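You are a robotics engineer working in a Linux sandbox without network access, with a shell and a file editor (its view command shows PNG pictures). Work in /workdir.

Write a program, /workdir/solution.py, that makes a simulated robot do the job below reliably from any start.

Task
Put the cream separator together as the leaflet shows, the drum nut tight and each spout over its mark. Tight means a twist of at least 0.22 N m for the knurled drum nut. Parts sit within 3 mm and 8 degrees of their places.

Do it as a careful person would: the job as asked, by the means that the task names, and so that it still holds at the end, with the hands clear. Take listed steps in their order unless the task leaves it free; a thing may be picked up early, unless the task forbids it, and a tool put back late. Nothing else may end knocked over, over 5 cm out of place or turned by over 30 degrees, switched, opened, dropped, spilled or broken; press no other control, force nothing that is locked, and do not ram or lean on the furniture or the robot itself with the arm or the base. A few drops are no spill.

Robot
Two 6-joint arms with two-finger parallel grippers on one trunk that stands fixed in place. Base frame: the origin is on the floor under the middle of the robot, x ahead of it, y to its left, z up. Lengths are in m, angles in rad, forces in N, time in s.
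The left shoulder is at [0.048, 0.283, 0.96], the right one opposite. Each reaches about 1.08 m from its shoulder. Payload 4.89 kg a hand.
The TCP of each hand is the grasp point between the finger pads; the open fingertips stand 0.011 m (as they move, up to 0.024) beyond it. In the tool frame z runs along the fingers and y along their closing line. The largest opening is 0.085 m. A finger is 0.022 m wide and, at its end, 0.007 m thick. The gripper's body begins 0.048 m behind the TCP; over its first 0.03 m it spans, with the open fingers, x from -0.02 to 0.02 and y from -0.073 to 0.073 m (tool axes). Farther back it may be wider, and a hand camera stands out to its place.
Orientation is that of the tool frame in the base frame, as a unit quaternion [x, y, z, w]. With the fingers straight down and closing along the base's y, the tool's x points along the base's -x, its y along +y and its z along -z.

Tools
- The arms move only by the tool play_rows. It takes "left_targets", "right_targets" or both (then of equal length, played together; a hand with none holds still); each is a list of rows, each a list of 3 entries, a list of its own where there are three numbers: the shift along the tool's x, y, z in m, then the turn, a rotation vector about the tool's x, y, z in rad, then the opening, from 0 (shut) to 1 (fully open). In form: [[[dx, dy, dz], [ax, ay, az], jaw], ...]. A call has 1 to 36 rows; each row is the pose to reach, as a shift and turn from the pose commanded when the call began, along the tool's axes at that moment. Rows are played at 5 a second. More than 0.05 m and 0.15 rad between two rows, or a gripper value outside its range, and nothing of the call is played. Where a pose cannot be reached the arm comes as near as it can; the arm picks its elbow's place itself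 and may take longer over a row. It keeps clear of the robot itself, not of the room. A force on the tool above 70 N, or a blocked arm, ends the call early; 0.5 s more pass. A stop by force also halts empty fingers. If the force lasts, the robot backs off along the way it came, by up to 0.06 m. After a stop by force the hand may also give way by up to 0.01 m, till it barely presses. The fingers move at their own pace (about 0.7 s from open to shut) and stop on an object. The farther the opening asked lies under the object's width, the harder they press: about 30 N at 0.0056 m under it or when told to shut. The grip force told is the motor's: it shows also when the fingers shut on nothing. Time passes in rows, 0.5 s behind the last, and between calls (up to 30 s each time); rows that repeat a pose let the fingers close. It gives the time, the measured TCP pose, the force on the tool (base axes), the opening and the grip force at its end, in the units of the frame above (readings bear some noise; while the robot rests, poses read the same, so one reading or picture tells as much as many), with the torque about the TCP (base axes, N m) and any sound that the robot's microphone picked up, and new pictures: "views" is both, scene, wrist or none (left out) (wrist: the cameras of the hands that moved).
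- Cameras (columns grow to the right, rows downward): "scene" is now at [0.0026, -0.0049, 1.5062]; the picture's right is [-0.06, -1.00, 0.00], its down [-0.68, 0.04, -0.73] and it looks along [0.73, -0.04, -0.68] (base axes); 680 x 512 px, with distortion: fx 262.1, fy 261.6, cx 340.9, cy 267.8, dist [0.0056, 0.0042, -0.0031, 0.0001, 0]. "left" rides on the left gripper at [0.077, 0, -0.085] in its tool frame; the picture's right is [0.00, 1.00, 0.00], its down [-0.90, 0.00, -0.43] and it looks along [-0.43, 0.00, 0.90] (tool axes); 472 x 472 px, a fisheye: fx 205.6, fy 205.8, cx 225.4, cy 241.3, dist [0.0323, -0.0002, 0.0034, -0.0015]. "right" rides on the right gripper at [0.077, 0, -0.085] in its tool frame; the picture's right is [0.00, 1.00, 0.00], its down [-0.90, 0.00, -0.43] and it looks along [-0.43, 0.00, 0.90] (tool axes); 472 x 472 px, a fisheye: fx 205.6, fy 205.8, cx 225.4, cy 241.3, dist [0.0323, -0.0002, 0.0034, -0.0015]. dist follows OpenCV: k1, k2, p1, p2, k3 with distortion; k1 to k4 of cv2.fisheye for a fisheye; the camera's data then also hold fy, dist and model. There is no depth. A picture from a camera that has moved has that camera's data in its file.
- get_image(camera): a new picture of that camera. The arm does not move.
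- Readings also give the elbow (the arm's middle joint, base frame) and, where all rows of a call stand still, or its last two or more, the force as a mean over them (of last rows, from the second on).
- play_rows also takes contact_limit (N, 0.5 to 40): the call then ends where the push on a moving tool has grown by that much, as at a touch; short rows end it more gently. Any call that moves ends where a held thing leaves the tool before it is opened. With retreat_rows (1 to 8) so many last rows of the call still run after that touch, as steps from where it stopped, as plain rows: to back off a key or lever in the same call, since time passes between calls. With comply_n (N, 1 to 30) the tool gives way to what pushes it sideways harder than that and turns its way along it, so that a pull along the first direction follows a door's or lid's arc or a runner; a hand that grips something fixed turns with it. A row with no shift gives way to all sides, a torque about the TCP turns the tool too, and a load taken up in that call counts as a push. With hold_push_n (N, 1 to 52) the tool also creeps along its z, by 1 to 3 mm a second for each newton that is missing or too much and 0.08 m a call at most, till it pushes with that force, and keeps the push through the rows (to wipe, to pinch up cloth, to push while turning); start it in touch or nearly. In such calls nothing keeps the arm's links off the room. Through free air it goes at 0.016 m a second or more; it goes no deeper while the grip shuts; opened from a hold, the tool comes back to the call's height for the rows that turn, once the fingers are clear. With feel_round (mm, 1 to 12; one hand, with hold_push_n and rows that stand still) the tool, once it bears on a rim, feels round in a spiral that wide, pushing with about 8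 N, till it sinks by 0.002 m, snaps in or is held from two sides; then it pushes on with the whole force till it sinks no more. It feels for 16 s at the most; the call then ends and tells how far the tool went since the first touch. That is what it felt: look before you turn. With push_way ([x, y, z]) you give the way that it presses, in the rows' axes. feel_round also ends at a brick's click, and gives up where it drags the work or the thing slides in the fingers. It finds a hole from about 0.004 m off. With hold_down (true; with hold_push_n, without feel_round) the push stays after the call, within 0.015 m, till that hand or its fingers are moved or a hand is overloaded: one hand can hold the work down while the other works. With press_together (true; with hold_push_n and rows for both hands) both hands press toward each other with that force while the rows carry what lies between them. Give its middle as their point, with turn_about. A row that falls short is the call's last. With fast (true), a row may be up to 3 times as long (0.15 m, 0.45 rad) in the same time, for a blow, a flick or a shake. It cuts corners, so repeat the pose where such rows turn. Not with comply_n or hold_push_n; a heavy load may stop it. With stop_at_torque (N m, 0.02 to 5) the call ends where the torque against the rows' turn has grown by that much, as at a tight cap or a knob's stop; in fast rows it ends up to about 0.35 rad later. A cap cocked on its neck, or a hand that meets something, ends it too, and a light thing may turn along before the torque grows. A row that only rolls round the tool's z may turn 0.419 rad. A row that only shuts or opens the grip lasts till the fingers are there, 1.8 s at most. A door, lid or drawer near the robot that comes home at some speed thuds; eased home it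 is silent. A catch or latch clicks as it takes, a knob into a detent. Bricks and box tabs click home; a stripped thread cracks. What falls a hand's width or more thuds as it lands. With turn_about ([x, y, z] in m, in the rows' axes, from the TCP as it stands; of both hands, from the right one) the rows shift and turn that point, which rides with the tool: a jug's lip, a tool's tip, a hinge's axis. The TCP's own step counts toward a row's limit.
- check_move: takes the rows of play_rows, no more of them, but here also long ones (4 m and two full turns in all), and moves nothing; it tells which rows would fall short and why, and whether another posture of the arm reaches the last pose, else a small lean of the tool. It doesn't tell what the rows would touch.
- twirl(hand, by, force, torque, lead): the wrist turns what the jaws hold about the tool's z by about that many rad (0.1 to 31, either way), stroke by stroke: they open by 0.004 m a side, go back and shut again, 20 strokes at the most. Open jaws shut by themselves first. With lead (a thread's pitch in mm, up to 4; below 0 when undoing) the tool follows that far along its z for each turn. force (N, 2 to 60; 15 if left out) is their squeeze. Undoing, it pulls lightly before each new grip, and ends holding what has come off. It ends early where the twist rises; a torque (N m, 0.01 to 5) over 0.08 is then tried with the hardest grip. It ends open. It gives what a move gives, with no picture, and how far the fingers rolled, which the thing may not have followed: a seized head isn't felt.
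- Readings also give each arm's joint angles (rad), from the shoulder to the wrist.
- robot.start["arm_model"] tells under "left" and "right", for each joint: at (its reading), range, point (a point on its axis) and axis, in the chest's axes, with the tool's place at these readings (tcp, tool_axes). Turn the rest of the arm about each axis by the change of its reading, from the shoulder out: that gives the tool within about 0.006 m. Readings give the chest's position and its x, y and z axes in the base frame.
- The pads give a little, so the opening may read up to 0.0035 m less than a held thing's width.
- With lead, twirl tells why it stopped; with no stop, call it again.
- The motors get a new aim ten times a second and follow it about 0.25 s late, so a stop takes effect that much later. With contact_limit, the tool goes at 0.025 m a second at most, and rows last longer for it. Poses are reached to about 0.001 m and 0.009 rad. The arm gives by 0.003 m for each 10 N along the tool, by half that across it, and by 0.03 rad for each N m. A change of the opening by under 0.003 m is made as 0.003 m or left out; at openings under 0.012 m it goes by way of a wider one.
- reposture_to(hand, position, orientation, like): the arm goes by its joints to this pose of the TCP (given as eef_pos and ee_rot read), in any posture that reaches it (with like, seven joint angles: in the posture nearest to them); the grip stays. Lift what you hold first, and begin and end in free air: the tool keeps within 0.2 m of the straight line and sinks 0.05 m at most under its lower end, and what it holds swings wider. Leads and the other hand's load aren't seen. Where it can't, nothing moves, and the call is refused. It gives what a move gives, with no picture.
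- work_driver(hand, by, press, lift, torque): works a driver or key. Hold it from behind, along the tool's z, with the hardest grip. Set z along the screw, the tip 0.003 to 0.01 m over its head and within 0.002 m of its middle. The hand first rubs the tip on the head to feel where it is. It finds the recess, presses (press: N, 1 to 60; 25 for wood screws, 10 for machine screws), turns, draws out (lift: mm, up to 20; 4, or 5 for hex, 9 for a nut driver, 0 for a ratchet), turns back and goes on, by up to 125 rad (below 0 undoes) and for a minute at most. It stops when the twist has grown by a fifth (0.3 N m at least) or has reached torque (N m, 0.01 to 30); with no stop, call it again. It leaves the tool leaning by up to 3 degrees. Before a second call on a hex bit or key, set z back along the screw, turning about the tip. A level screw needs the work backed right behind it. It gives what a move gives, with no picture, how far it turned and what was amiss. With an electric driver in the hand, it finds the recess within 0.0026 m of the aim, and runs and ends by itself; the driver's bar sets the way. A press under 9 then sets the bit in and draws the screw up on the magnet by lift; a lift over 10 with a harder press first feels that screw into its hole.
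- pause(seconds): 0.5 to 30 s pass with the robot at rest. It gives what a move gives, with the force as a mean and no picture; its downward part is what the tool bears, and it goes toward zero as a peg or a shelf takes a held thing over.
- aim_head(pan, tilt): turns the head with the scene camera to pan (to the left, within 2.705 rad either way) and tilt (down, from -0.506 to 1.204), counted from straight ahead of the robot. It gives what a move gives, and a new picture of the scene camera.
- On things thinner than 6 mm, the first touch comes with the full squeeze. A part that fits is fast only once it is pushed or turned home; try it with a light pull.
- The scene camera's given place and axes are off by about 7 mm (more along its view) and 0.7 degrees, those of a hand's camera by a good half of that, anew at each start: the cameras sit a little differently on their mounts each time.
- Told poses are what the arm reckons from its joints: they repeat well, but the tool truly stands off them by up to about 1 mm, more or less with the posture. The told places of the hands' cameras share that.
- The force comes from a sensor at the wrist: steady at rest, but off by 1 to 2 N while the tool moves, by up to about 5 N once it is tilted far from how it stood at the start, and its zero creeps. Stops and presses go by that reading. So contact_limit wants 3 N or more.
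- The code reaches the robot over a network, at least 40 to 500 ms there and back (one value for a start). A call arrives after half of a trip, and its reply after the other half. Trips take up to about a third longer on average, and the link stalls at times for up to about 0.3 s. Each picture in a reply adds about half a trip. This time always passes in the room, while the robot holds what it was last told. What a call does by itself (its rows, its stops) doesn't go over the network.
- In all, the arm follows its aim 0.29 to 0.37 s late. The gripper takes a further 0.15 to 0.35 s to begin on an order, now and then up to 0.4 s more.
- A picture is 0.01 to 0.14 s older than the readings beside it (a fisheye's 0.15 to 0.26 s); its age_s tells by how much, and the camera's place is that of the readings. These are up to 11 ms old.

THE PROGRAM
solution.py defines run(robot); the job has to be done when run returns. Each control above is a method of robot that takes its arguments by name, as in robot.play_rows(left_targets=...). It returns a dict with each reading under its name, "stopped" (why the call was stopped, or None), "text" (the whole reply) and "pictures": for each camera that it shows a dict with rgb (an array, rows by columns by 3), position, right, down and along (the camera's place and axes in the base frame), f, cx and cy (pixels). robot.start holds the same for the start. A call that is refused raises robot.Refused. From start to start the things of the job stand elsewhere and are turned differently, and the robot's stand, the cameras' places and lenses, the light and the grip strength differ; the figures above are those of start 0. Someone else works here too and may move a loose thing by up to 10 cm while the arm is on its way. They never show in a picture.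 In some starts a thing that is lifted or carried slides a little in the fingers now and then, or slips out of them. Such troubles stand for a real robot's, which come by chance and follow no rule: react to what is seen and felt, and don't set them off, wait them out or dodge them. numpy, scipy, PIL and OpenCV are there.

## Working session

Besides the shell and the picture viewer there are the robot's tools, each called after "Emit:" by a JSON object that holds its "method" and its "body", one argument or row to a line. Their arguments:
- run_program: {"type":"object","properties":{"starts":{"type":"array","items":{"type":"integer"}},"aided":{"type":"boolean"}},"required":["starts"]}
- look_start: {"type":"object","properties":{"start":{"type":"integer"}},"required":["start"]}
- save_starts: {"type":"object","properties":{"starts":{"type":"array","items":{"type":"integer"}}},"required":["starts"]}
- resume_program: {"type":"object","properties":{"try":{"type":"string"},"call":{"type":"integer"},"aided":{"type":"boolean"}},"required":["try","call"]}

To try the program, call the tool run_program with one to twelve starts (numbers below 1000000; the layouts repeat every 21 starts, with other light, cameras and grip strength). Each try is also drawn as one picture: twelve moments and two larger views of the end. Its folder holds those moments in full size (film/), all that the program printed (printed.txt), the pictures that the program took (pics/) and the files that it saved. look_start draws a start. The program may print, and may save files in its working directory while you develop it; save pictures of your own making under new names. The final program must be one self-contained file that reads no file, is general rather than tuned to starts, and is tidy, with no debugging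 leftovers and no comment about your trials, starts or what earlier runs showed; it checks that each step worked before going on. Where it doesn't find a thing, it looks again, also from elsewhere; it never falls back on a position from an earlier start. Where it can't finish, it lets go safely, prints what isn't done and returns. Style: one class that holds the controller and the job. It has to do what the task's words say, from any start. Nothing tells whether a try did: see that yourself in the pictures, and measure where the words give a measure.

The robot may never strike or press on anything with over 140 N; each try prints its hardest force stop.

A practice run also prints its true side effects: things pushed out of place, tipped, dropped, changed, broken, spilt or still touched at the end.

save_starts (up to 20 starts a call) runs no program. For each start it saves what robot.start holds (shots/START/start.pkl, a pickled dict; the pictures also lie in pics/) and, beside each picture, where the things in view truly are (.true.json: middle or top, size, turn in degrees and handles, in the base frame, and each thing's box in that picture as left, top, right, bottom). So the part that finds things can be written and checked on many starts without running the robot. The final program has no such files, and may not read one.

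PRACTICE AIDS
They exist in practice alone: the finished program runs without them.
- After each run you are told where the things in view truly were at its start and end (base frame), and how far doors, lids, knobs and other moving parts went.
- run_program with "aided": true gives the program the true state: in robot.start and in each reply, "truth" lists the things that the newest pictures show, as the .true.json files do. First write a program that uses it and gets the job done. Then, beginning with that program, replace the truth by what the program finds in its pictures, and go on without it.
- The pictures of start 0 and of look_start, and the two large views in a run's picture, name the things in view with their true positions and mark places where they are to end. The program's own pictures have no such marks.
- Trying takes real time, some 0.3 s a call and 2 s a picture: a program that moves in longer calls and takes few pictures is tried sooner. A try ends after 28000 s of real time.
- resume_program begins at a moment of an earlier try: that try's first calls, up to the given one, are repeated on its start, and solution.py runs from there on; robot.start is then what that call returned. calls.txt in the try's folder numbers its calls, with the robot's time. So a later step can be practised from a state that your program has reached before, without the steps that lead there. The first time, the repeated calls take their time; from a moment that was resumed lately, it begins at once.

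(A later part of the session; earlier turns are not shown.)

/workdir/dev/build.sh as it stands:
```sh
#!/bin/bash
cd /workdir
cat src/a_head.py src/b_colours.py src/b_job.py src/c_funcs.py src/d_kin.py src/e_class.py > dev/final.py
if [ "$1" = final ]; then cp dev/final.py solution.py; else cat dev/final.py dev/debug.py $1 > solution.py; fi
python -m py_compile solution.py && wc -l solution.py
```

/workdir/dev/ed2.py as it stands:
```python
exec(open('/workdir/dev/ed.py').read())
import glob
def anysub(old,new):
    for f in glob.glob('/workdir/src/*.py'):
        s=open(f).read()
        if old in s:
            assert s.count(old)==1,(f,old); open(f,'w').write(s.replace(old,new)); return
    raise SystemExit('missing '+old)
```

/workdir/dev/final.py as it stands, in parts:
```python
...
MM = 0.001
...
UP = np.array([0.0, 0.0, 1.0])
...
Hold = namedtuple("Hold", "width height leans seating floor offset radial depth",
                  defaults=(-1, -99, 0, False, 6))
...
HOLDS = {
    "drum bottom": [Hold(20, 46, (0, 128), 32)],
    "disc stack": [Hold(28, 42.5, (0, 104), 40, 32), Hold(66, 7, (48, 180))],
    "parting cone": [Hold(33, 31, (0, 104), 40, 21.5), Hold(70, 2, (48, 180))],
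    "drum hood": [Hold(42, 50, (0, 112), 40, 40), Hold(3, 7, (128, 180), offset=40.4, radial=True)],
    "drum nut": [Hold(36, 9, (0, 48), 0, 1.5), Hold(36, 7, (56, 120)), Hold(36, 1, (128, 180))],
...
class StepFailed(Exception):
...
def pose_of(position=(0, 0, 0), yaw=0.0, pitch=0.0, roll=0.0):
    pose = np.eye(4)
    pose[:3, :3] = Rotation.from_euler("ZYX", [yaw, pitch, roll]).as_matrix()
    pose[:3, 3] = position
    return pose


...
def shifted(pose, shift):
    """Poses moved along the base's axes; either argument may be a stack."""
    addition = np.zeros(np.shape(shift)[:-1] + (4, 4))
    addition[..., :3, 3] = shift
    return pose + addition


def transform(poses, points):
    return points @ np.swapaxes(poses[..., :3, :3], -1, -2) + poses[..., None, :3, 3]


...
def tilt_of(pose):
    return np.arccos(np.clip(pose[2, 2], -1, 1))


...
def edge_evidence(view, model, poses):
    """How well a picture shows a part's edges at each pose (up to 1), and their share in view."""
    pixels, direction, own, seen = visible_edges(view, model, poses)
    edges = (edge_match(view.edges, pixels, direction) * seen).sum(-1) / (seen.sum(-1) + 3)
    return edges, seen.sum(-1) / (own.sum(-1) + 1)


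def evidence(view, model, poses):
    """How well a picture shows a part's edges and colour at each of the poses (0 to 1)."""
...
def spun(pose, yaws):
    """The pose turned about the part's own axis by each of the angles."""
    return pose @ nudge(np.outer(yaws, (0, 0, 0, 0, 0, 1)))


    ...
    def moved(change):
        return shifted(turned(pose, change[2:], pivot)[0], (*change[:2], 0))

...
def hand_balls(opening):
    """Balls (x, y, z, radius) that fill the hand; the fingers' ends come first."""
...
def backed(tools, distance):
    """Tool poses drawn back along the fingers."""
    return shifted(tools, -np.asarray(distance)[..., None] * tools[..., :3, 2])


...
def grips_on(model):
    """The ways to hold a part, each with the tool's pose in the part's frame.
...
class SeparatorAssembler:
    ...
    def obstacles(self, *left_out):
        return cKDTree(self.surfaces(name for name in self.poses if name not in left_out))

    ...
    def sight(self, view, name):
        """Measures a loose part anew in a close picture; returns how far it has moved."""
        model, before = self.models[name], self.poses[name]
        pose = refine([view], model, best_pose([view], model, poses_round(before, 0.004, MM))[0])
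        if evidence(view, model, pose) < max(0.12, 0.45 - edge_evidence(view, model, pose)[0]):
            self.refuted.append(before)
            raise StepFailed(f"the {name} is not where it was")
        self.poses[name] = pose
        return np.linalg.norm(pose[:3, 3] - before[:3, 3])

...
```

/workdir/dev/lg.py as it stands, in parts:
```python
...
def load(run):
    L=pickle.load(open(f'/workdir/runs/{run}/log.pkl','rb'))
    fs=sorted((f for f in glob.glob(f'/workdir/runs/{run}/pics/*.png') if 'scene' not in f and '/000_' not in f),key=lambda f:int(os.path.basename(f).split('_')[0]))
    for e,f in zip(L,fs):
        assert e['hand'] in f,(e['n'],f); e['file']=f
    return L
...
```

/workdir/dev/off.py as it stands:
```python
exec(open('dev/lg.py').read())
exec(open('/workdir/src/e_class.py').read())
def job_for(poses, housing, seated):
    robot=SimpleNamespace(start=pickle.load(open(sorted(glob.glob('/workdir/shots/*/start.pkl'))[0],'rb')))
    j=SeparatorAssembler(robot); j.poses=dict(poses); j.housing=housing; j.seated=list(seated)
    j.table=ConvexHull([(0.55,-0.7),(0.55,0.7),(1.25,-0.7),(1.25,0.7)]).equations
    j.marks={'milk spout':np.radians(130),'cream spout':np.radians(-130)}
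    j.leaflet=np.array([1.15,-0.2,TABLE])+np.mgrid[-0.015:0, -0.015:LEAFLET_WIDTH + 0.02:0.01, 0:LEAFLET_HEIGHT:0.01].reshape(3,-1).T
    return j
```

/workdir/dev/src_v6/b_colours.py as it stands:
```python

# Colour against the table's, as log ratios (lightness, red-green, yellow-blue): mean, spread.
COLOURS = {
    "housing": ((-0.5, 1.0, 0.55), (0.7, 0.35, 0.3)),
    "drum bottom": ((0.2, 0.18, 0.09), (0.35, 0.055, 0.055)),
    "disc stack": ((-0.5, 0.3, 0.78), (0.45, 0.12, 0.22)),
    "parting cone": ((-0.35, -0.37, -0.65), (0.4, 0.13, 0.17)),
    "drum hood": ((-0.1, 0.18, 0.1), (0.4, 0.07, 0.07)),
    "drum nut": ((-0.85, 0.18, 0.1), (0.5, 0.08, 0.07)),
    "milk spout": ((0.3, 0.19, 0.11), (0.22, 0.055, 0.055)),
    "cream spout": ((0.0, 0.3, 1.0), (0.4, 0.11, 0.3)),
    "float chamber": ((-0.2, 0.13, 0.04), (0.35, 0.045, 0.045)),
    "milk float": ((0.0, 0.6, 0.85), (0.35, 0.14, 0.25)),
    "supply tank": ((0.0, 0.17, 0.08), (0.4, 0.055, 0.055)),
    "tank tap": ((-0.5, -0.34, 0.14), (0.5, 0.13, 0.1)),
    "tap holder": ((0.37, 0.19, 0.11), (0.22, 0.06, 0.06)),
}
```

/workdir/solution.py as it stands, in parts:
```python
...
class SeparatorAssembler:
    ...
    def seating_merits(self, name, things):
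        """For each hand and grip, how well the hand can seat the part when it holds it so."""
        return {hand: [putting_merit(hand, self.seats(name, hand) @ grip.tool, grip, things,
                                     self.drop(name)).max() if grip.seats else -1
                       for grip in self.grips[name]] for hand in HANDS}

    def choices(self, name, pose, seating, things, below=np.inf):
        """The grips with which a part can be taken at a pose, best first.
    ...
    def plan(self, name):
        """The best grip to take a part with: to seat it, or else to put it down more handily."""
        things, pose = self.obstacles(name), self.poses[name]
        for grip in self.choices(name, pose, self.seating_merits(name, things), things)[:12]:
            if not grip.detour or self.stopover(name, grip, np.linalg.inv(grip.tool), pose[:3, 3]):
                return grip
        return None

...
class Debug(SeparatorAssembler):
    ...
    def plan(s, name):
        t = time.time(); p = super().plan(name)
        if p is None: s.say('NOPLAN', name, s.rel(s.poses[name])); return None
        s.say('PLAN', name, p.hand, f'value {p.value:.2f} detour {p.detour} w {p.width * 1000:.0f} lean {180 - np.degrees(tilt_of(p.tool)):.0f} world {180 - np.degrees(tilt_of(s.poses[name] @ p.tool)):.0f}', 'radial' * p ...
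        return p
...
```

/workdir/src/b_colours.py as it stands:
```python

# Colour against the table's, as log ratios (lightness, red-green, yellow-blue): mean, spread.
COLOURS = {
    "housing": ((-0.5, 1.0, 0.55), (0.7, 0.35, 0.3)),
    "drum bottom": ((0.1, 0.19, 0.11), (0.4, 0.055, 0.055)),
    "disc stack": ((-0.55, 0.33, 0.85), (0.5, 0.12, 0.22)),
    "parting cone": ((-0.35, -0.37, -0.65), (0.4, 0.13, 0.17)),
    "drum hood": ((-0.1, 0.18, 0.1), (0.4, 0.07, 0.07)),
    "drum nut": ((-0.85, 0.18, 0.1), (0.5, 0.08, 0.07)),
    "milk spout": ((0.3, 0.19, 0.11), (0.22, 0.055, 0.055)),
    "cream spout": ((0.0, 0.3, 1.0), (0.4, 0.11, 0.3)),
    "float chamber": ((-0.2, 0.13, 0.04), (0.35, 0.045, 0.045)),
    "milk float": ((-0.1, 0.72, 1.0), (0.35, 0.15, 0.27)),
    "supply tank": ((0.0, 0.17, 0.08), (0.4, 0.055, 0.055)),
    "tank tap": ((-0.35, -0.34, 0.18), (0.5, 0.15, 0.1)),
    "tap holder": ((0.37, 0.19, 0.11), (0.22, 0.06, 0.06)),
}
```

```bash
cd /workdir && cat > dev/x.py <<'EOF'
exec(open('dev/ed2.py').read())
anysub('''        """Measures a loose part anew in a close picture; returns how far it has moved."""
''','''        """Measures a loose part anew in a close picture; returns how far it has moved.

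        Clear edges are enough to know it by, since a side in deep shade shows no colour.
        """
''')
anysub('''        if evidence(view, model, pose) < max(0.12, 0.45 - edge_evidence(view, model, pose)[0]):
''','''        edges, _ = edge_evidence(view, model, pose)
        if edges < 0.55 and evidence(view, model, pose) < max(0.12, 0.45 - edges):
''')
EOF
python dev/x.py && dev/build.sh dev/resume.py && cat src/d_kin.py
```

```text
2051 solution.py


def arm_posture(hand, tools):
    """For tool poses: the reach to spare, the wrist's angles, the arm's heading, balls round it."""
    base = np.array([BASE_X, SIDE[hand] * BASE_Y, SHOULDER])
    along = tools[..., :3, 2]
    wrist = tools[..., :3, 3] - TOOL_LENGTH * along
    x, y, _ = np.moveaxis(wrist - base, -1, 0)
    heading = np.arctan2(y, x) + SIDE[hand] * np.arcsin(ARM_OFFSET / np.hypot(x, y))
    across = np.stack([-np.sin(heading), np.cos(heading), 0 * heading], -1)
    outward = unit(np.cross(along, across))
    bend = wrist - WRIST_OFFSET * outward
    forearm_end = bend + SIDE[hand] * ARM_OFFSET * across
    span = np.linalg.norm(forearm_end - base, axis=-1, keepdims=True)
    ahead = (UPPER_ARM ** 2 - FOREARM ** 2 + span ** 2) / (2 * span)
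    line = (forearm_end - base) / span
    elbow = (base + ahead * line
             + np.sqrt(np.maximum(UPPER_ARM ** 2 - ahead ** 2, 0)) * np.cross(line, across))
    roll = np.arctan2(*(-(outward * tools[..., :3, axis]).sum(-1) for axis in (1, 0)))
    balls = [wrist + 0.02 * outward, (wrist + bend) / 2, bend - 0.02 * outward,
             (bend + forearm_end) / 2]
    balls += [forearm_end + share * (elbow - forearm_end) for share in np.linspace(0, 1, 7)]
    return SimpleNamespace(slack=UPPER_ARM + FOREARM - span[..., 0], roll=roll, heading=heading,
                           sideways=np.abs((along * across).sum(-1)), line=line,
                           balls=np.stack(balls, -2))


FINGER_ENDS = 8


def hand_balls(opening):
    """Balls (x, y, z, radius) that fill the hand; the fingers' ends come first."""
    half, tip = opening / 2, fingertip(opening)
    finger = [(0.007, half + 0.0035, tip - 0.004, 0.004),
              (-0.007, half + 0.0035, tip - 0.004, 0.004),
              (0, half + 0.005, tip - 0.016, 0.01), (0, half + 0.006, tip - 0.03, 0.011),
              (0, half + 0.015, tip - 0.05, 0.019), (0, half / 2 + 0.028, -0.055, 0.022),
              (0, 0.05 + opening / 10, -0.078, 0.02)]
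    fingers = [(x, side * y, z, radius) for x, y, z, radius in finger for side in (-1, 1)]
    body = [(0, 0, -z, 0.04) for z in (0.095, 0.125, 0.155, 0.185, 0.215, 0.245)]
    camera = [(0.083, 0, -0.1, 0.025), (0.055, 0, -0.115, 0.012), (-0.043, 0, -0.1, 0.023)]
    return np.array(fingers + body + camera)


def clearance(hand, tools, opening, things, load=None):
    """The gap that arm, hand and load leave to the table and the things (a tree of points).

    A wrist whose axes nearly line up would swing the arm about, so that counts as a small gap too.
    """
    balls, posture = hand_balls(opening), arm_posture(hand, tools)
    centres = np.concatenate([transform(tools, balls[:, :3]), posture.balls], -2)
    radii = np.r_[balls[:, 3], np.full(posture.balls.shape[-2], 0.048)]
    gaps = things.query(centres, distance_upper_bound=0.09)[0] - radii
    over_table = centres[..., 2] - radii - TABLE
    over_table[..., :FINGER_ENDS] += 0.04 * (over_table[..., :FINGER_ENDS] > 0.001)
    gap = np.minimum(np.minimum(gaps, over_table).min(-1), 0.25 * (0.88 - posture.sideways))
    if load is not None:
        points = transform(tools, load)
        gap = np.minimum(gap, things.query(points, distance_upper_bound=0.04)[0].min(-1))
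        gap = np.minimum(gap, points[..., 2].min(-1) - TABLE)
    return np.minimum(gap, 0.04)


def within_reach(hand, tools, slack=0.004):
    """The poses, drawn in toward the arm's base as far as the arm's length demands."""
    for _ in range(6):
        posture = arm_posture(hand, tools)
        short = np.maximum(slack - posture.slack, 0)
        if not short.any():
            break
        tools = shifted(tools, -short[..., None] * unit(posture.line * (1, 1, 0)))
    return tools


def coordinates(hand, tools):
    """Places and angles (heading, pitch, roll) of tool poses, with the heading not wrapped."""
    angles = Rotation.from_matrix((tools @ FLIP)[:, :3, :3]).as_euler("ZYX")
    posture = arm_posture(hand, tools)
    near = posture.heading + posture.roll
    angles[:, 0] = near + wrap(angles[:, 0] - near)
    return np.hstack([tools[:, :3, 3], angles])


def tools_at(waypoints):
    tools = shifted(np.eye(4), waypoints[:, :3])
    tools[:, :3, :3] = Rotation.from_euler("ZYX", waypoints[:, 3:]).as_matrix()
    return tools @ FLIP


def rows_along(waypoints, step, turn=0.12):
    """Tool poses that ease along the waypoints, at most step and turn apart."""
    moves = np.linalg.norm(np.diff(waypoints, axis=0).reshape(-1, 2, 3), axis=2)
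    effort = np.r_[0, np.cumsum((moves / (step, turn)).max(1) + 1e-9)]
    time = np.linspace(0, 1, int(1.26 * effort[-1]) + 2)[1:]
    reached = effort[-1] * (time - np.sin(2 * np.pi * time) / (8 * np.pi))
    return tools_at(np.column_stack([np.interp(reached, effort, values) for values in waypoints.T]))


def between(hand, start, end, step):
    return rows_along(coordinates(hand, np.array([start, end])), step)


def at_height(pose, height):
    return shifted(pose, (height - pose[2, 3]) * UP)


def detours(start, goal, random):
    """Corners for paths from start to goal: straight, over the top, roundabout."""
    yield []
    top = max(start[2, 3], goal[2, 3])
    for height in top + np.arange(0, 0.2, 0.03):
        yield [at_height(start, height), at_height(goal, height)]
    for _ in range(60):
        height = top + random.uniform(0, 0.15)
        first, last = (shifted(end, random.uniform((-0.1, -0.1, 0), (0.1, 0.1, 0.04))
                               * random.integers(2)) for end in (start, goal))
        yield [first, at_height(first, height), at_height(last, height), last]


def path_through(hand, corners):
    """Rows of tool poses from the first corner through the others."""
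    inner = [within_reach(hand, corner, 0.01) for corner in corners[1:-1]]
    legs = [between(hand, *leg, 0.035) for leg in zip(corners[:1] + inner, inner + corners[-1:])
            if not np.allclose(*leg)]
    return within_reach(hand, np.concatenate(legs + [corners[-1:]]), 0.001)


def low_paths(hand, start, goal, outline, relief, random):
    """Random curved paths on which an outline, in the tool's frame, just clears what is below."""
    ground = cv2.dilate(relief, cv2.getStructuringElement(cv2.MORPH_ELLIPSE, (17, 17)))
    ends, time = coordinates(hand, np.array([start, goal])), np.linspace(0, 1, 40)[:, None]
    for _ in range(200):
        shares = np.minimum(time / ([1, 1, 1] + [random.uniform(0.2, 1)] * 3), 1)
        way = ends[0] + shares * (ends[1] - ends[0])
        first, last = random.normal(size=(2, 2)) * random.uniform(0, 0.2)
        way[:, :2] += 3 * time * (1 - time) * (first + time * (last - first))
        tools = within_reach(hand, tools_at(way), 0.001)
        way[:, :2] = tools[:, :2, 3]
        floor = way[:, 2] + CARRYING_GAP - height_over(ground, transform(tools, outline)).min(1)
        floor[[0, -1]] = np.maximum(floor[[0, -1]], ends[:, 2])
        run = np.r_[0, np.cumsum(np.hypot(*np.diff(way[:, :2], axis=0).T))]
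        way[:, 2] = (floor - 2 * np.abs(run - run[:, None])).max(1)
        yield within_reach(hand, rows_along(np.vstack([ends[0], way, ends[1]]), 0.035), 0.001)


def exposure(path, load, relief, table):
    """How badly a load would fall, summed over a path: from high up, on things or off the table."""
    points = transform(path, some(load, 60))
    height = points[..., 2] - TABLE
    over_things = (height_over(relief, points) < height - MM).any(1)
    return (height.min(1) + 0.1 * over_things + 0.3 * (inset(table, points.mean(1)) < 0.05)).sum()


def find_path(hand, start, goal, opening, things, load, table, random):
    """Rows that keep clear of the things and a load low, and what they lack of the wanted gap."""
    paths = (path_through(hand, [start, *via, goal]) for via in detours(start, goal, random))
    if load is not None:
        relief, balls = relief_of(things.data), hand_balls(opening)
        skin = balls[:, None, :3] + balls[:, None, 3:] * np.vstack([np.eye(3), -np.eye(3)])
        paths = [*paths, *low_paths(hand, start, goal, np.vstack([load, *skin]), relief, random)]
        paths.sort(key=lambda path: exposure(path, load, relief, table))
    gaps = clearance(hand, np.array([start, goal]), opening, things, load)
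    best, best_lack = None, np.inf
    for path in paths:
        wanted = [gap + 0.3 * np.linalg.norm(path[:, :3, 3] - end[:3, 3], axis=1)
                  for gap, end in zip(gaps, (start, goal))]
        wanted = np.clip(np.minimum(*wanted), 0.006, 0.03 if load is None else CARRYING_GAP)
        lack = (1 - clearance(hand, path, opening, things, load) / wanted).max()
        if lack < best_lack:
            best, best_lack = path, lack
        if lack < 0.25:
            break
    return best, best_lack


def parking_pose(hand):
    return tool_pose((0.5, SIDE[hand] * 0.55, 1.08))


def backed(tools, distance):
    """Tool poses drawn back along the fingers."""
    return shifted(tools, -np.asarray(distance)[..., None] * tools[..., :3, 2])


def tilted(model, yaw, tilts):
    """The part on the table at each tilt, tipped about the closing line of a grip at yaw."""
    return laid_down(model, np.array([pose_of(pitch=tilt) for tilt in tilts]) @ pose_of(yaw=-yaw))


def landing(model, tool, yaw, opening):
    """The most upright rest that a grip can leave the part in, with the tilts to let go at.

    Returns the rest's rank and pairs of the tilt at letting go and the tilt of the rest.
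    """
    balls = np.vstack([hand_balls(opening), (0, 0, -TOOL_LENGTH, 0.06)])
    for rank, (rest, limit) in enumerate(model.rests):
        if limit - rest < 0.25 and rest < np.pi:
            continue
        tilts = np.array([(sign * (rest + share * (limit - rest)), sign * rest)
                          for share in (0, 0.3, 0.5, 0.65, 0.8) for sign in (1, -1)])
        tools = tilted(model, yaw, tilts[:, 0]) @ tool
        gaps = transform(tools, balls[:, :3])[..., 2] - balls[:, 3] - TABLE
        usable = (gaps.min(1) > 0.0015) & (gaps[:, FINGER_ENDS:].min(1) > 0.006)
        usable &= tools[:, 2, 2] < -0.05
        if usable.any():
            return rank, tilts[usable]
    return len(model.rests), []


def grips_on(model):
    """The ways to hold a part, each with the tool's pose in the part's frame.

    A grip may be turned about the part's axis by any of its spins.
    """
    grips, body, spout = [], cKDTree(model.cloud), "spout" in model.name
    for hold, degrees in product(HOLDS[model.name], range(-176, 177, 8)):
        if not hold.leans[0] <= abs(degrees) <= hold.leans[1]:
            continue
        lean, width = np.radians(degrees), hold.width * MM
        opening, cosine = min(width + SPARE_OPENING, FULL_OPENING), np.cos(lean)
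        overhang = 11 * abs(np.sin(lean)) + max(6 * cosine, -20 * cosine)
        level = max(hold.height, hold.floor + overhang)
        spins = (range(45, 316, 15) if hold.radial else [0]) if spout else range(0, 360, 15)
        balls = hand_balls(opening)
        for yaw in (np.pi / 2, -np.pi / 2) if hold.radial else (0, np.pi)[:1 + spout]:
            tool = tool_pose(np.array([hold.offset, 0, level]) * MM, yaw, lean)
            extent = -transform(np.linalg.inv(tool), model.cloud)[:, 2].min()
            tool = backed(tool, fingertip(width) - hold.depth * MM)
            way = pose_of(yaw=np.radians(np.median(spins))) @ backed(tool, [0, 0.01, 0.025])
            gaps = body.query(transform(way, balls[:, :3]))[0] - balls[:, 3]
            if gaps[:, FINGER_ENDS:].min() > 0.002 and gaps.min() > -0.001:
                rank, tilts = landing(model, tool, yaw, opening)
                grips.append(SimpleNamespace(
                    tool=tool, yaw=yaw, spins=np.radians(spins), width=width, opening=opening,
                    approach=min(extent, 0.06) + 0.04, rank=rank, tilts=tilts, radial=hold.radial,
                    seats=abs(degrees) <= hold.seating,
                    handicap=0.5 * (hold.radial or yaw == np.pi) + (hold.depth < 6)))
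    return grips


def merit(hand, tools, opening, things):
    """How well the arm can stand at each tool pose: up to about 1, and below 0 where it cannot."""
    posture = arm_posture(hand, tools)
    least = np.minimum((posture.slack - 0.0005) / 0.02, (2.95 - np.abs(posture.roll)) / 0.3)
    usable = least > 0
    least[usable] = np.minimum(
        least[usable], (clearance(hand, tools[usable], opening, things) - 0.002) / 0.015)
    return np.where(least > 0, np.minimum(least, 1) + 0.1 - 0.03 * np.abs(posture.roll), -1)


def taking_merit(hand, tools, grip, things):
    """The merit of gripping at the tool poses, coming in along the fingers and lifting."""
    ways = [backed(tools, share * grip.approach) for share in (0.3, 0.6, 1)]
    ways = [within_reach(hand, way, 0.02) for way in ways + [shifted(tools, 0.025 * UP)]]
    ways += [tools, shifted(tools, 0.01 * UP)]
    return merit(hand, np.array(ways), grip.opening, things).min(0)


def putting_merit(hand, tools, grip, things, drop):
    """The merit of coming straight down to the tool poses, and of drawing back from them."""
    ways = [shifted(tools, share * drop * UP) for share in (0, 0.3, 0.6, 1)]
    ways.append(within_reach(hand, backed(tools, grip.approach), 0.02))
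    return merit(hand, np.array(ways), grip.opening, things).min(0)


def pushes(hand, points, things, table):
    """Ways to push a body, given by its surface points, into the open with shut fingers.

    Yields each way's merit with the tool's pose at its start and the direction.
    """
    middle, shares = points.mean(0), np.linspace(0, 1, 6)[:, None]
    postures = backed(np.array([tool_pose((0, 0, 0), yaw, lean) for yaw, lean
                                in product(all_round(30), (0, 0.25, 0.5))]), fingertip(0))
    for way in ring(1, 0, 36)[1]:
        room = things.query(middle + shares * PUSH * way)[0]
        if room.min() < 0.85 * room[0] or inset(table, middle + PUSH * way) < 0.08:
            continue
        start = middle - (((middle - points) @ way).max() + 0.016) * way
        tools = shifted(postures, (*start[:2], TABLE + 0.009))
        poses = [backed(tools, back) for back in (0.03, 0.06)]
        poses += [shifted(tools, share * (PUSH + 0.016) * way) for share in shares]
        merits = merit(hand, np.array(poses), 0, things).min(0)
        yield min(merits.max(), (room[-1] - room[0]) / 0.03), tools[merits.argmax()], way
```

Emit:
{"method": "resume_program", "body": {
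  "try": "023_start17",
  "call": 452,
  "aided": true
}}

```text
start 17: the program ran to its end; ended at 1616 s after 147 calls; force stops 0; side effects: none; picture: runs/031_start17/film.png
truly, at the start (base frame, m): drum bottom middle [0.642, 0.057, 0.779], turned 75.0 degrees; disc stack middle [0.647, 0.267, 0.764], turned -33.0 degrees; parting cone middle [0.652, 0.387, 0.758], turned 18.0 degrees; drum hood middle [0.809, 0.174, 0.77], turned 140.0 degrees; milk spout middle [0.713, -0.234, 0.754], turned -97.0 degrees; cream spout middle [1.064, 0.293, 0.754], turned 161.0 degrees; float chamber middle [0.919, -0.119, 0.76], turned 167.0 degrees; milk float middle [0.746, 0.404, 0.752], turned -109.0 degrees; supply tank middle [0.969, -0.427, 0.781], turned -115.0 degrees; tank tap middle [0.799, -0.423, 0.785], turned 71.0 degrees; knurled drum nut middle [0.919, 0.417, 0.747], turned -98.0 degrees; tap holder middle [0.695, -0.39, 0.756], turned -90.0 degrees
truly, at the end (base frame, m): milk spout middle [0.778, 0.028, 0.854], turned -140.0 degrees; cream spout middle [0.778, -0.027, 0.876], turned -41.0 degrees; float chamber middle [0.801, 0.001, 0.904], turned 95.0 degrees; milk float middle [0.801, 0.0, 0.913], turned 103.0 degrees; supply tank middle [0.969, -0.427, 0.781], turned -115.0 degrees; tank tap middle [0.799, -0.423, 0.785], turned 71.0 degrees; tap holder middle [0.695, -0.39, 0.756], turned -90.0 degrees
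seated 9 calls 147 time 1615.6 real 344
```

```bash
cd /workdir; d=$(ls -d runs/*_start17 | tail -1); echo $d; grep -v "jaw\|guarded" $d/trace.txt | cut -c1-200 | head -50
```

```text
runs/031_start17
#0 t=0 RECOVER resumed
#2 t=1225 FIND AGAIN milk float [0.8 0.  1. ]
#14 t=1252   locate milk float 0.70 [  1.4   0.3 183.2] tilt 141.8 yaw -23 true [ -4.9   3.7 143. ] tilt 141 yaw 17.0 31.0s
#14 t=1252 FOUND milk float [  1.4   0.3 183.2] tilt 141.8 yaw -27 true [ -4.9   3.7 143. ] tilt 141 yaw 17.0
#27 t=1294   sits float chamber True edge [70.6 71.6 65.6 68.5 89.  92.3 88.6 85. ] [ -0.6   0.4   0.4  -0.8   0.5 -10.1] true [  0.1   0.7 144. ] tilt 0 yaw 5.0
#27 t=1294 INSPECT 8 8 milk spout 0.56 -0.8 0 yaw -230.0 cream spout 0.67 -0.0 0 yaw -130.0
#27 t=1294 PLAN milk float left value -5.13 detour 1 w 49 lean 104 world 38   [  1.4   0.3 183.2] tilt 141.8 yaw -27 1.8s
#31 t=1310   sight milk float ev 0.06 edge 0.68 [  3.1  -1.  183.2] tilt 141.8 yaw -27 true [ -4.9   3.7 143. ] tilt 141 yaw 17.0
#35 t=1316   sight milk float ev 0.06 edge 0.66 [  3.8  -0.7 183.2] tilt 141.8 yaw -24 true [ -4.9   3.7 143. ] tilt 141 yaw 17.0
#37 t=1322 FAILED the milk float is not between the fingers
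#37 t=1322 RECOVER the milk float is not between the fingers
#39 t=1326 FIND AGAIN milk float [ 0.8 -0.   0.9]
#52 t=1358   locate milk float 0.75 [  2.    0.2 183.1] tilt 141.1 yaw -32 true [ -3.9   3.7 143. ] tilt 141 yaw 17.0 30.9s
#52 t=1358 FOUND milk float [  2.    0.2 183.1] tilt 141.1 yaw -29 true [ -3.9   3.7 143. ] tilt 141 yaw 17.0
#65 t=1400   sits float chamber True edge [71.4 70.2 67.3 68.5 87.8 91.1 87.7 83.9] [-0.2  1.3  0.3 -1.5  0.7 12. ] true [  1.1   0.7 144. ] tilt 0 yaw 5.0
#65 t=1400 INSPECT 8 8 milk spout 0.57 -0.0 0 yaw -230.0 cream spout 0.67 -0.0 0 yaw -130.0
#65 t=1400 PLAN milk float left value -5.30 detour 1 w 49 lean 128 world 13   [  2.    0.2 183.1] tilt 141.1 yaw -29 1.9s
#69 t=1417   sight milk float ev 0.30 edge 0.65 [  1.8  -0.4 183.1] tilt 141.1 yaw -29 true [ -3.9   3.7 143. ] tilt 141 yaw 17.0
#71 t=1419   sight milk float ev 0.22 edge 0.59 [  1.8  -0.2 183.1] tilt 141.1 yaw -29 true [ -3.9   3.7 143. ] tilt 141 yaw 17.0
#76 t=1429   load milk float 0.57 0.33 0.51 SLID [ 1.5 -0.1 -0.4 -0.6 53.7  0. ] at [  2.3   0.2 207.9] tilt 144.1 yaw -29 true [ -2.9   3.7 163. ] tilt 140 yaw 17.0
#79 t=1438   load milk float 0.57 0.36 0.48 SLID [ 1.1 -0.   0.3  1.9 19.6  0. ] at [-142.3   70.7   34.7] tilt 65.3 yaw 75 true [-138.9   83.7    3. ] tilt 60 yaw -139.0
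#81 t=1440   load milk float 0.57 0.47 0.47 kept at [-142.3   69.5   35.9] tilt 64.2 yaw 75 true [-138.9   82.7    5. ] tilt 59 yaw -140.0
#85 t=1450 FIND AGAIN milk float [0.7 0.1 0.7]
#97 t=1478   locate milk float 0.73 [-139.5   69.7    0. ] tilt 0.4 yaw 15 true [-139.9   69.7    0. ] tilt 0 yaw -83.0 27.6s
#97 t=1478 FOUND milk float [-139.5   69.7    0. ] tilt 0.0 yaw 15 true [-139.9   69.7    0. ] tilt 0 yaw -83.0
#97 t=1478 SET DOWN milk float [-139.5   69.7    0. ] tilt 0.0 yaw 15
#110 t=1520   sits float chamber True edge [62.9 67.7 62.1 57.2 94.2 95.4 93.7 93.6] [  0.3   2.5   0.3  44.6 -11.2 -25.9] true [  3.1   0.7 144. ] tilt 0 yaw 5.0
#110 t=1520 INSPECT 8 8 milk spout 0.58 -0.8 0 yaw -230.0 cream spout 0.64 0.7 0 yaw -131.0
#110 t=1520 PLAN milk float left value 0.57 detour 0 w 14 lean 0 world 0   [-139.5   69.7    0. ] tilt 0.0 yaw 15 1.5s
#115 t=1541   sight milk float ev 0.49 edge 0.75 [-139.8   69.7    0. ] tilt 0.0 yaw 15 true [-139.9   69.7    0. ] tilt 0 yaw -83.0
#117 t=1543   sight milk float ev 0.49 edge 0.72 [-139.9   69.8    0. ] tilt 0.0 yaw 15 true [-139.9   69.7    0. ] tilt 0 yaw -83.0
#122 t=1552   load milk float 0.81 0.80 0.80 kept at [-140.2   69.9   24.5] tilt 0.1 yaw 15 true [-139.9   69.7   25. ] tilt 0 yaw -83.0
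#124 t=1559   load milk float 0.81 0.61 0.61 kept at [ -0.2   0.2 197. ] tilt 0.1 yaw 110 true [  0.1   0.7 197. ] tilt 0 yaw 13.0
#128 t=1564   load milk float 0.81 0.65 0.65 kept at [ -0.1  -0.7 191. ] tilt 0.1 yaw 110 true [  0.1  -0.3 191. ] tilt 0 yaw 13.0
#133 t=1575 SEATED milk float true [  1.1  -0.3 161. ] tilt 0 yaw 13.0
#133 t=1575   check milk float edge 0.69 share 0.88 fit 0.70 [-1.  -0.7 -1.  -5.3 -2.7  0.9] true [  1.1  -0.3 161. ] tilt 0 yaw 13.0
#146 t=1608   sits milk float True edge [69.3 71.  75.6 75.8 82.5 82.9 82.7 83.5] [-0.3 -0.6 -0.4  2.4 -0.2  1.3] true [  1.1  -0.3 161. ] tilt 0 yaw 13.0
#146 t=1608 INSPECT 9 9 milk spout 0.57 -0.8 0 yaw -230.0 cream spout 0.65 -0.0 0 yaw -131.0
```

```bash
cd /workdir && python dev/mkresume.py 023_start15 56 "drum bottom" && dev/build.sh dev/resume.py
```

```text
2051 solution.py
```

Emit:
{"method": "resume_program", "body": {
  "try": "023_start15",
  "call": 56,
  "aided": true
}}

```text
start 15: the program ran to its end; ended at 467 s after 140 calls; force stops 0; side effects: none; picture: runs/032_start15/film.png
truly, at the start (base frame, m): drum bottom middle [0.645, 0.242, 0.779], turned 114.0 degrees; disc stack middle [0.692, 0.434, 0.764], turned 158.0 degrees; parting cone middle [0.82, 0.458, 0.758], turned 9.0 degrees; drum hood middle [0.659, 0.082, 0.77], turned 127.0 degrees; milk spout middle [0.703, -0.122, 0.754], turned -89.0 degrees; cream spout middle [0.973, 0.384, 0.754], turned -20.0 degrees; float chamber middle [0.928, -0.086, 0.76], turned -87.0 degrees; milk float middle [0.935, 0.18, 0.752], turned -83.0 degrees; supply tank middle [0.854, -0.342, 0.781], turned -108.0 degrees; tank tap middle [0.777, -0.007, 0.785], turned -171.0 degrees; knurled drum nut middle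 [0.819, 0.33, 0.747], turned -86.0 degrees; tap holder middle [0.695, -0.29, 0.756], turned -90.0 degrees
truly, at the end (base frame, m): drum bottom middle [0.8, 0.1, 0.855], turned -83.0 degrees; disc stack middle [0.692, 0.434, 0.764], turned 158.0 degrees; parting cone middle [0.82, 0.458, 0.758], turned 9.0 degrees; drum hood middle [0.659, 0.082, 0.77], turned 127.0 degrees; milk spout middle [0.703, -0.122, 0.754], turned -89.0 degrees; cream spout middle [0.973, 0.384, 0.754], turned -20.0 degrees; float chamber middle [0.928, -0.086, 0.76], turned -87.0 degrees; milk float middle [0.935, 0.18, 0.752], turned -83.0 degrees; supply tank middle [0.854, -0.342, 0.781], turned -108.0 degrees; tank tap middle [0.777, -0.007, 0.785], turned -171.0 degrees; knurled drum nut middle [0.819, 0.33, 0.747], turned -86.0 degrees
seated 1 calls 140 time 467.2 real 315
```

```bash
cd /workdir; d=$(ls -d runs/*_start15 | tail -1); echo $d; grep -v "jaw\|guarded" $d/trace.txt | cut -c1-180 | head -40
```

```text
runs/032_start15
#0 t=0 RECOVER resumed
#2 t=126 FIND AGAIN drum bottom [0.8 0.1 0.9]
#15 t=155   locate drum bottom 0.06 [ -87.9 -202.6   76.3] tilt 134.0 yaw -111 true [-41.2 208.4 -51. ] tilt 122 yaw -247.0 31.1s
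#42 t=225   locate drum bottom 0.08 [262.9 -38.1  70.5] tilt 139.2 yaw 171 true [-41.2 208.4 -51. ] tilt 122 yaw -247.0 31.6s
#55 t=265   locate drum bottom 0.11 [ 225.6 -271.8   35.2] tilt 58.7 yaw -30 true [-41.2 208.4 -51. ] tilt 122 yaw -247.0 36.4s
#82 t=329   locate drum bottom 0.30 [-45.1 175.   45.5] tilt 121.7 yaw -93 true [-41.2 208.4 -51. ] tilt 122 yaw -247.0 29.8s
#82 t=329 FOUND drum bottom [-45.1 175.   45.5] tilt 121.7 yaw -97 true [-41.2 208.4 -51. ] tilt 122 yaw -247.0
#82 t=329 PLAN drum bottom left value -3.58 detour 1 w 20 lean 104 world 18   [-45.1 175.   45.5] tilt 121.7 yaw -97 1.4s
#86 t=353   sight drum bottom ev 0.39 edge 0.66 [-45.6 174.9  45.5] tilt 121.7 yaw -97 true [-41.2 208.4 -51. ] tilt 122 yaw -247.0
#89 t=356   sight drum bottom ev 0.38 edge 0.67 [-45.9 174.6  45.5] tilt 121.7 yaw -98 true [-41.2 208.4 -51. ] tilt 122 yaw -247.0
#94 t=365   load drum bottom 0.58 0.64 0.64 kept at [-46.4 174.2  72.4] tilt 125.3 yaw -98 true [-42.2 208.4 -25. ] tilt 122 yaw -247.0
#100 t=379   load drum bottom 0.58 0.45 0.45 kept at [-75.6 205.3  31.9] tilt 22.0 yaw -105 true [-79.2 192.4  12. ] tilt 19 yaw -152.0
#104 t=388 FIND AGAIN drum bottom [0.7 0.3 0.7]
#117 t=416   locate drum bottom 0.60 [-75.7 191.    0.3] tilt 0.2 yaw 140 true [-76.2 191.4   0. ] tilt 0 yaw -152.0 30.7s
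#117 t=416 FOUND drum bottom [-75.7 191.    0. ] tilt 0.0 yaw 140 true [-76.2 191.4   0. ] tilt 0 yaw -152.0
#117 t=416 SET DOWN drum bottom [-75.7 191.    0. ] tilt 0.0 yaw 140
#117 t=416 PLAN drum bottom left value 1.76 detour 0 w 20 lean 0 world 0   [-75.7 191.    0. ] tilt 0.0 yaw 140 0.7s
#120 t=433   sight drum bottom ev 0.58 edge 0.74 [-75.4 190.9   0. ] tilt 0.0 yaw 140 true [-76.2 191.4   0. ] tilt 0 yaw -152.0
#124 t=437   sight drum bottom ev 0.55 edge 0.71 [-75.5 190.8   0. ] tilt 0.0 yaw 140 true [-76.2 191.4   0. ] tilt 0 yaw -152.0
#129 t=445   load drum bottom 0.81 0.78 0.78 kept at [-75.7 190.8  24.9] tilt 0.3 yaw 140 true [-76.2 191.4  25. ] tilt 0 yaw -152.0
#131 t=448   load drum bottom 0.81 0.75 0.75 kept at [  0.2   0.1 119.9] tilt 0.3 yaw 120 true [ -0.2   0.4 119. ] tilt 0 yaw -172.0
#134 t=451   load drum bottom 0.81 0.76 0.76 kept at [ -0.3   0.5 113. ] tilt 0.2 yaw 120 true [ -0.2   0.4 113. ] tilt 0 yaw -172.0
#139 t=462 SEATED drum bottom true [-0.2  0.4 76. ] tilt 0 yaw -173.0
#139 t=462   check drum bottom edge 0.77 share 1.00 fit 0.77 [-0.2 -0.2  0.7 -0.9  2.8 18.1] true [-0.2  0.4 76. ] tilt 0 yaw -173.0
```

```bash
cd /workdir && python dev/mkresume.py 023_start10 652 "milk float" && dev/build.sh dev/resume.py
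```

```text
2051 solution.py
```

Emit:
{"method": "resume_program", "body": {
  "try": "023_start10",
  "call": 652,
  "aided": true
}}

```text
start 10: the program ran to its end; ended at 1964 s after 138 calls; force stops 0; side effects: none; picture: runs/033_start10/film.png
truly, at the start (base frame, m): drum bottom middle [0.668, 0.082, 0.779], turned -38.0 degrees; disc stack middle [0.849, 0.22, 0.764], turned -36.0 degrees; parting cone middle [0.754, 0.437, 0.758], turned -154.0 degrees; drum hood middle [0.936, 0.096, 0.77], turned 150.0 degrees; milk spout middle [0.715, -0.157, 0.754], turned -179.0 degrees; cream spout middle [0.984, 0.395, 0.754], turned 84.0 degrees; float chamber middle [0.9, -0.164, 0.76], turned 177.0 degrees; milk float middle [0.728, 0.325, 0.752], turned 117.0 degrees; supply tank middle [0.982, -0.363, 0.781], turned -105.0 degrees; tank tap middle [0.785, -0.412, 0.785], turned 75.0 degrees; knurled drum nut middle [0.637, 0.366, 0.747], turned 106.0 degrees; tap holder middle [0.695, -0.34, 0.756], turned -90.0 degrees
truly, at the end (base frame, m): milk spout middle [0.777, 0.078, 0.854], turned -140.0 degrees; cream spout middle [0.777, 0.023, 0.876], turned -41.0 degrees; float chamber middle [0.801, 0.05, 0.904], turned 150.0 degrees; milk float middle [0.8, 0.05, 0.913], turned 44.0 degrees; supply tank middle [0.982, -0.363, 0.781], turned -105.0 degrees; tank tap middle [0.785, -0.412, 0.785], turned 75.0 degrees; tap holder middle [0.695, -0.34, 0.756], turned -90.0 degrees
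seated 9 calls 138 time 1963.8 real 293
```

```bash
cd /workdir; d=$(ls -d runs/*_start10 | tail -1); echo $d; grep -v "jaw\|guarded\|load\|sight" $d/trace.txt | cut -c1-180 | head -40; grep -n "NOPLAN\|PLAN\|FOUND\|PUSH\|FAILED" runs/029_start18/trace.txt | cut -c1-170 | head -30
```

```text
runs/033_start10
#0 t=0 RECOVER resumed
#2 t=1641 FIND AGAIN milk float [0.8 0.  1. ]
#15 t=1670   locate milk float 0.30 [-21.9 121.9  21.7] tilt 142.0 yaw -161 true [-16.2 124.2 -12. ] tilt 141 yaw 7.0 31.3s
#42 t=1738   locate milk float 0.79 [-23.2 122.9  22.4] tilt 141.2 yaw 175 true [-16.2 124.2 -12. ] tilt 141 yaw 7.0 28.9s
#42 t=1738 FOUND milk float [-23.2 122.9  22.4] tilt 141.2 yaw -170 true [-16.2 124.2 -12. ] tilt 141 yaw 7.0
#55 t=1775   sits float chamber True edge [71.1 69.2 63.7 63.4 88.6 96.4 94.8 94.6] [ 0.3 -0.3  0.3 -1.3 -2.  -3.8] true [  0.8   0.2 144. ] tilt 0 yaw 60.0
#55 t=1775 INSPECT 8 8 milk spout 0.37 -0.0 0 yaw -230.0 cream spout 0.58 0.7 0 yaw -131.0
#55 t=1775 PLAN milk float left value -5.10 detour 1 w 49 lean 112 world 31   [-23.2 122.9  22.4] tilt 141.2 yaw -170 2.0s
#77 t=1825 FIND AGAIN milk float [0.8 0.2 0.7]
#89 t=1845   locate milk float 0.67 [ -8.9 197.    0.9] tilt 0.6 yaw -114 true [ -9.2 197.2   0. ] tilt 0 yaw -40.0 27.3s
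#89 t=1845 FOUND milk float [ -8.9 197.    0. ] tilt 0.0 yaw -114 true [ -9.2 197.2   0. ] tilt 0 yaw -40.0
#89 t=1845 SET DOWN milk float [ -8.9 197.    0. ] tilt 0.0 yaw -114
#102 t=1885   sits float chamber True edge [70.4 69.3 62.6 62.9 88.3 95.5 94.8 93.4] [ 0.4 -0.3  0.3 -1.  -0.8 -2.7] true [  0.8   0.2 144. ] tilt 0 yaw 60.0
#102 t=1885 INSPECT 8 8 milk spout 0.34 -0.0 0 yaw -230.0 cream spout 0.61 0.7 0 yaw -131.0
#102 t=1885 PLAN milk float left value 0.65 detour 0 w 14 lean 0 world 0   [ -8.9 197.    0. ] tilt 0.0 yaw -114 1.6s
#124 t=1927 SEATED milk float true [ -0.2   0.2 161. ] tilt 0 yaw -46.0
#124 t=1927   check milk float edge 0.69 share 0.86 fit 0.69 [ 0.1  0.6  0.2 -2.7  0.8  1.5] true [ -0.2   0.2 161. ] tilt 0 yaw -46.0
#137 t=1956   sits milk float True edge [72.8 70.4 74.  76.1 85.5 84.4 85.3 87.2] [0.3 0.8 0.3 6.6 1.7 3.9] true [ -0.2   0.2 161. ] tilt 0 yaw -46.0
#137 t=1956 INSPECT 9 9 milk spout 0.39 -0.0 0 yaw -230.0 cream spout 0.58 0.7 0 yaw -131.0
5:#14 t=1681 FOUND tank tap [  3.9 -58.3 197.7] tilt 84.2 yaw 123 true [-21.4 -19.7 180. ] tilt 84 yaw -234.0
8:#27 t=1723 NOPLAN tank tap [  3.9 -58.3 197.7] tilt 84.2 yaw 123
9:#27 t=1723 PUSH tank tap
10:#27 t=1723 FAILED there is no way to take hold of the tank tap
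15:#42 t=1764 FOUND tank tap [  3.8 -58.1 198.7] tilt 84.5 yaw 123 true [-21.4 -19.7 180. ] tilt 84 yaw -234.0
18:#55 t=1806 NOPLAN tank tap [  3.8 -58.1 198.7] tilt 84.5 yaw 123
19:#55 t=1806 PUSH tank tap
20:#55 t=1806 FAILED there is no way to take hold of the tank tap
25:#70 t=1847 FOUND tank tap [  3.7 -58.  198.3] tilt 84.2 yaw 123 true [-21.4 -19.7 180. ] tilt 84 yaw -234.0
28:#83 t=1888 NOPLAN tank tap [  3.7 -58.  198.3] tilt 84.2 yaw 123
29:#83 t=1888 PUSH tank tap
30:#83 t=1888 FAILED there is no way to take hold of the tank tap
35:#98 t=1929 FOUND tank tap [  3.5 -57.7 197.6] tilt 83.9 yaw 123 true [-21.4 -19.7 180. ] tilt 84 yaw -234.0
38:#111 t=1971 NOPLAN tank tap [  3.5 -57.7 197.6] tilt 83.9 yaw 123
39:#111 t=1971 PUSH tank tap
40:#111 t=1971 FAILED there is no way to take hold of the tank tap
45:#126 t=2012 FOUND tank tap [  3.6 -57.8 197.7] tilt 84.1 yaw 123 true [-21.4 -19.7 180. ] tilt 84 yaw -234.0
48:#139 t=2054 NOPLAN tank tap [  3.6 -57.8 197.7] tilt 84.1 yaw 123
49:#139 t=2054 PUSH tank tap
50:#139 t=2054 FAILED there is no way to take hold of the tank tap
55:#154 t=2096 FOUND tank tap [  3.8 -58.1 198.5] tilt 84.2 yaw 123 true [-21.4 -19.7 180. ] tilt 84 yaw -234.0
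58:#167 t=2137 NOPLAN tank tap [  3.8 -58.1 198.5] tilt 84.2 yaw 123
59:#167 t=2137 PUSH tank tap
60:#167 t=2137 FAILED there is no way to take hold of the tank tap
65:#182 t=2178 FOUND tank tap [  3.5 -58.  197.5] tilt 83.6 yaw 123 true [-21.4 -19.7 180. ] tilt 84 yaw -234.0
68:#195 t=2219 PLAN tank tap left value -9.12 detour 2 w 26 lean 80 world 15   [  3.5 -58.  197.5] tilt 83.6 yaw 123 2.5s
79:#227 t=2296 FOUND tank tap [-35.3 160.5   3.6] tilt 84.7 yaw 180 true [-80.4 161.3 -10. ] tilt 85 yaw -178.0
83:#240 t=2337 PLAN tank tap left value 1.37 detour 0 w 26 lean 64 world 21   [-35.3 160.5   3.6] tilt 84.7 yaw 180 1.3s
```

```bash
cd /workdir && cat > dev/tap4.py <<'EOF'
exec(open('dev/off.py').read())
P,Hs,S,p=pickle.load(open('dev/tap1.pkl','rb')); name='tank tap'
j=job_for(P,Hs,S); m=j.models[name]; h=P['housing'][:3,3]
p=pose_of(h+np.array([3.7,-58,198])*MM,np.radians(123),np.radians(84.2)); j.poses[name]=p
things=j.obstacles(name); tank=transform(np.linalg.inv(P['supply tank'])@p,np.array([[0,0,z] for z in (0,.015,.035,.06,.08,.09)]))
print('axis in tank: r,z',np.c_[np.hypot(*tank[:,:2].T),tank[:,2]]*1000)
for spare in (0.014,0.010,0.008):
  SPARE_OPENING=spare
  for hold in [Hold(11.3,z,(48,132),depth=d) for z in (15,25,35,45,60) for d in (3,)]+[Hold(26,81,(48,132),depth=3)]:
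    HOLDS[name]=[hold]; best=[]
    for g in grips_on(m):
        tools=spun(p,g.spins)@g.tool; ok=(np.abs(tools[:,2,1])<0.45)&(tools[:,2,2]<-0.25)
        for t in tools[ok]:
            ways=np.array([t,backed(t,0.3*g.approach),backed(t,0.6*g.approach),shifted(t,0.01*UP),shifted(t,0.025*UP)])
            b=hand_balls(g.opening); gaps=things.query(transform(ways,b[:,:3]))[0]-b[:,3]
            best.append((gaps.min()*1000,np.unravel_index(gaps.argmin(),gaps.shape),180-np.degrees(tilt_of(g.tool)),np.degrees(np.arcsin(t[2,1])),g.rank))
    best.sort(key=lambda e:-e[0]); print(spare,hold[:2],[(round(float(e[0]),1),tuple(map(int,e[1])),round(e[2]),round(e[3]),e[4]) for e in best[:2]])
EOF
OMP_NUM_THREADS=1 python dev/tap4.py
```

```text
axis in tank: r,z [[58.12 20.  ]
 [45.7  21.52]
 [32.59 23.54]
 [29.88 26.06]
 [40.6  28.08]
 [48.2  29.1 ]]
0.014 (11.3, 15) [(0.5, (0, 1), 80, -15, 1), (0.5, (0, 2), 80, 15, 1)]
0.014 (11.3, 25) [(1.6, (0, 2), 80, 15, 1), (1.6, (0, 1), 80, -15, 1)]
0.014 (11.3, 35) [(0.8, (0, 3), 104, -15, 1), (0.8, (0, 0), 104, 15, 1)]
0.014 (11.3, 45) [(-4.2, (0, 11), 104, 0, 1), (-4.2, (0, 10), 104, 0, 1)]
0.014 (11.3, 60) [(-2.4, (0, 12), 56, 15, 1), (-2.4, (0, 13), 56, -15, 1)]
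0.014 (26, 81) [(5.5, (0, 0), 88, -15, 1), (5.5, (0, 3), 88, 15, 1)]
0.01 (11.3, 15) [(1.1, (0, 1), 80, -15, 1), (1.1, (0, 2), 80, 15, 1)]
0.01 (11.3, 25) [(1.6, (0, 10), 72, 0, 1), (1.6, (0, 11), 72, 0, 1)]
0.01 (11.3, 35) [(1.5, (0, 10), 88, 0, 1), (1.5, (0, 11), 88, 0, 1)]
0.01 (11.3, 45) [(-3.7, (0, 10), 104, 0, 1), (-3.7, (0, 11), 104, 0, 1)]
0.01 (11.3, 60) [(-1.9, (0, 5), 72, 0, 1), (-1.9, (0, 4), 72, 0, 1)]
0.01 (26, 81) [(5.8, (0, 3), 88, -15, 1), (5.8, (0, 0), 88, 15, 1)]
0.008 (11.3, 15) [(1.1, (0, 2), 80, 15, 1), (1.1, (0, 1), 80, -15, 1)]
0.008 (11.3, 25) [(2.0, (0, 10), 72, 0, 1), (2.0, (0, 11), 72, 0, 1)]
0.008 (11.3, 35) [(1.8, (0, 10), 88, 0, 1), (1.8, (0, 11), 88, 0, 1)]
0.008 (11.3, 45) [(-3.0, (0, 5), 112, -15, 1), (-3.0, (0, 4), 112, 15, 1)]
0.008 (11.3, 60) [(-1.1, (0, 5), 72, 0, 1), (-1.1, (0, 4), 72, 0, 1)]
0.008 (26, 81) [(6.0, (0, 3), 88, -15, 1), (6.0, (0, 0), 88, 15, 1)]
```

```bash
cd /workdir && cat > dev/tap5.py <<'EOF'
exec(open('dev/off.py').read())
P,Hs,S,p=pickle.load(open('dev/tap1.pkl','rb')); name='tank tap'
j=job_for(P,Hs,S); m=j.models[name]; h=P['housing'][:3,3]
for hold in (None,Hold(26,81,(48,132),depth=3),Hold(26,82,(48,132),depth=3)):
  if hold: HOLDS[name][2]=hold; j.grips[name]=grips_on(m)
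  for z,t in ((197.7,84.2),(198.7,84.5),(197.6,83.9),(197.5,83.6),(196.5,84.5)):
    p=pose_of(h+np.array([3.7,-58,z])*MM,np.radians(123),np.radians(t)); j.poses[name]=p
    things=j.obstacles(name); c=j.choices(name,p,j.seating_merits(name,things),things)
    print(hold and hold[1],z,t,[(g.hand[0],round(g.width*1000),round(180-np.degrees(tilt_of(g.tool))),round(g.value,1),g.detour) for g in c[:5]],j.plan(name) is not None)
EOF
OMP_NUM_THREADS=1 python dev/tap5.py; diff <(grep -A3 '"tank tap": \[Hold' runs/029_start18/solution.py) <(grep -A3 '"tank tap": \[Hold' src/b_job.py)
```

```text
None 197.7 84.2 [] False
None 198.7 84.5 [] False
None 197.6 83.9 [] False
None 197.5 83.6 [('l', 26, 80, np.float64(-9.1), 2), ('l', 26, 80, np.float64(-9.2), 2)] True
None 196.5 84.5 [] False
81 197.7 84.2 [('l', 26, 80, np.float64(-10.1), 2), ('l', 26, 80, np.float64(-10.2), 2)] True
81 198.7 84.5 [] False
81 197.6 83.9 [('l', 26, 80, np.float64(-10.1), 2), ('l', 26, 80, np.float64(-10.2), 2)] True
81 197.5 83.6 [('l', 26, 80, np.float64(-9.1), 2), ('l', 26, 80, np.float64(-9.2), 2), ('l', 26, 80, np.float64(-10.1), 2), ('l', 26, 80, np.float64(-10.1), 2)] True
81 196.5 84.5 [] False
82 197.7 84.2 [] False
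82 198.7 84.5 [] False
82 197.6 83.9 [] False
82 197.5 83.6 [('l', 26, 80, np.float64(-9.1), 2), ('l', 26, 80, np.float64(-9.2), 2)] True
82 196.5 84.5 [] False
```

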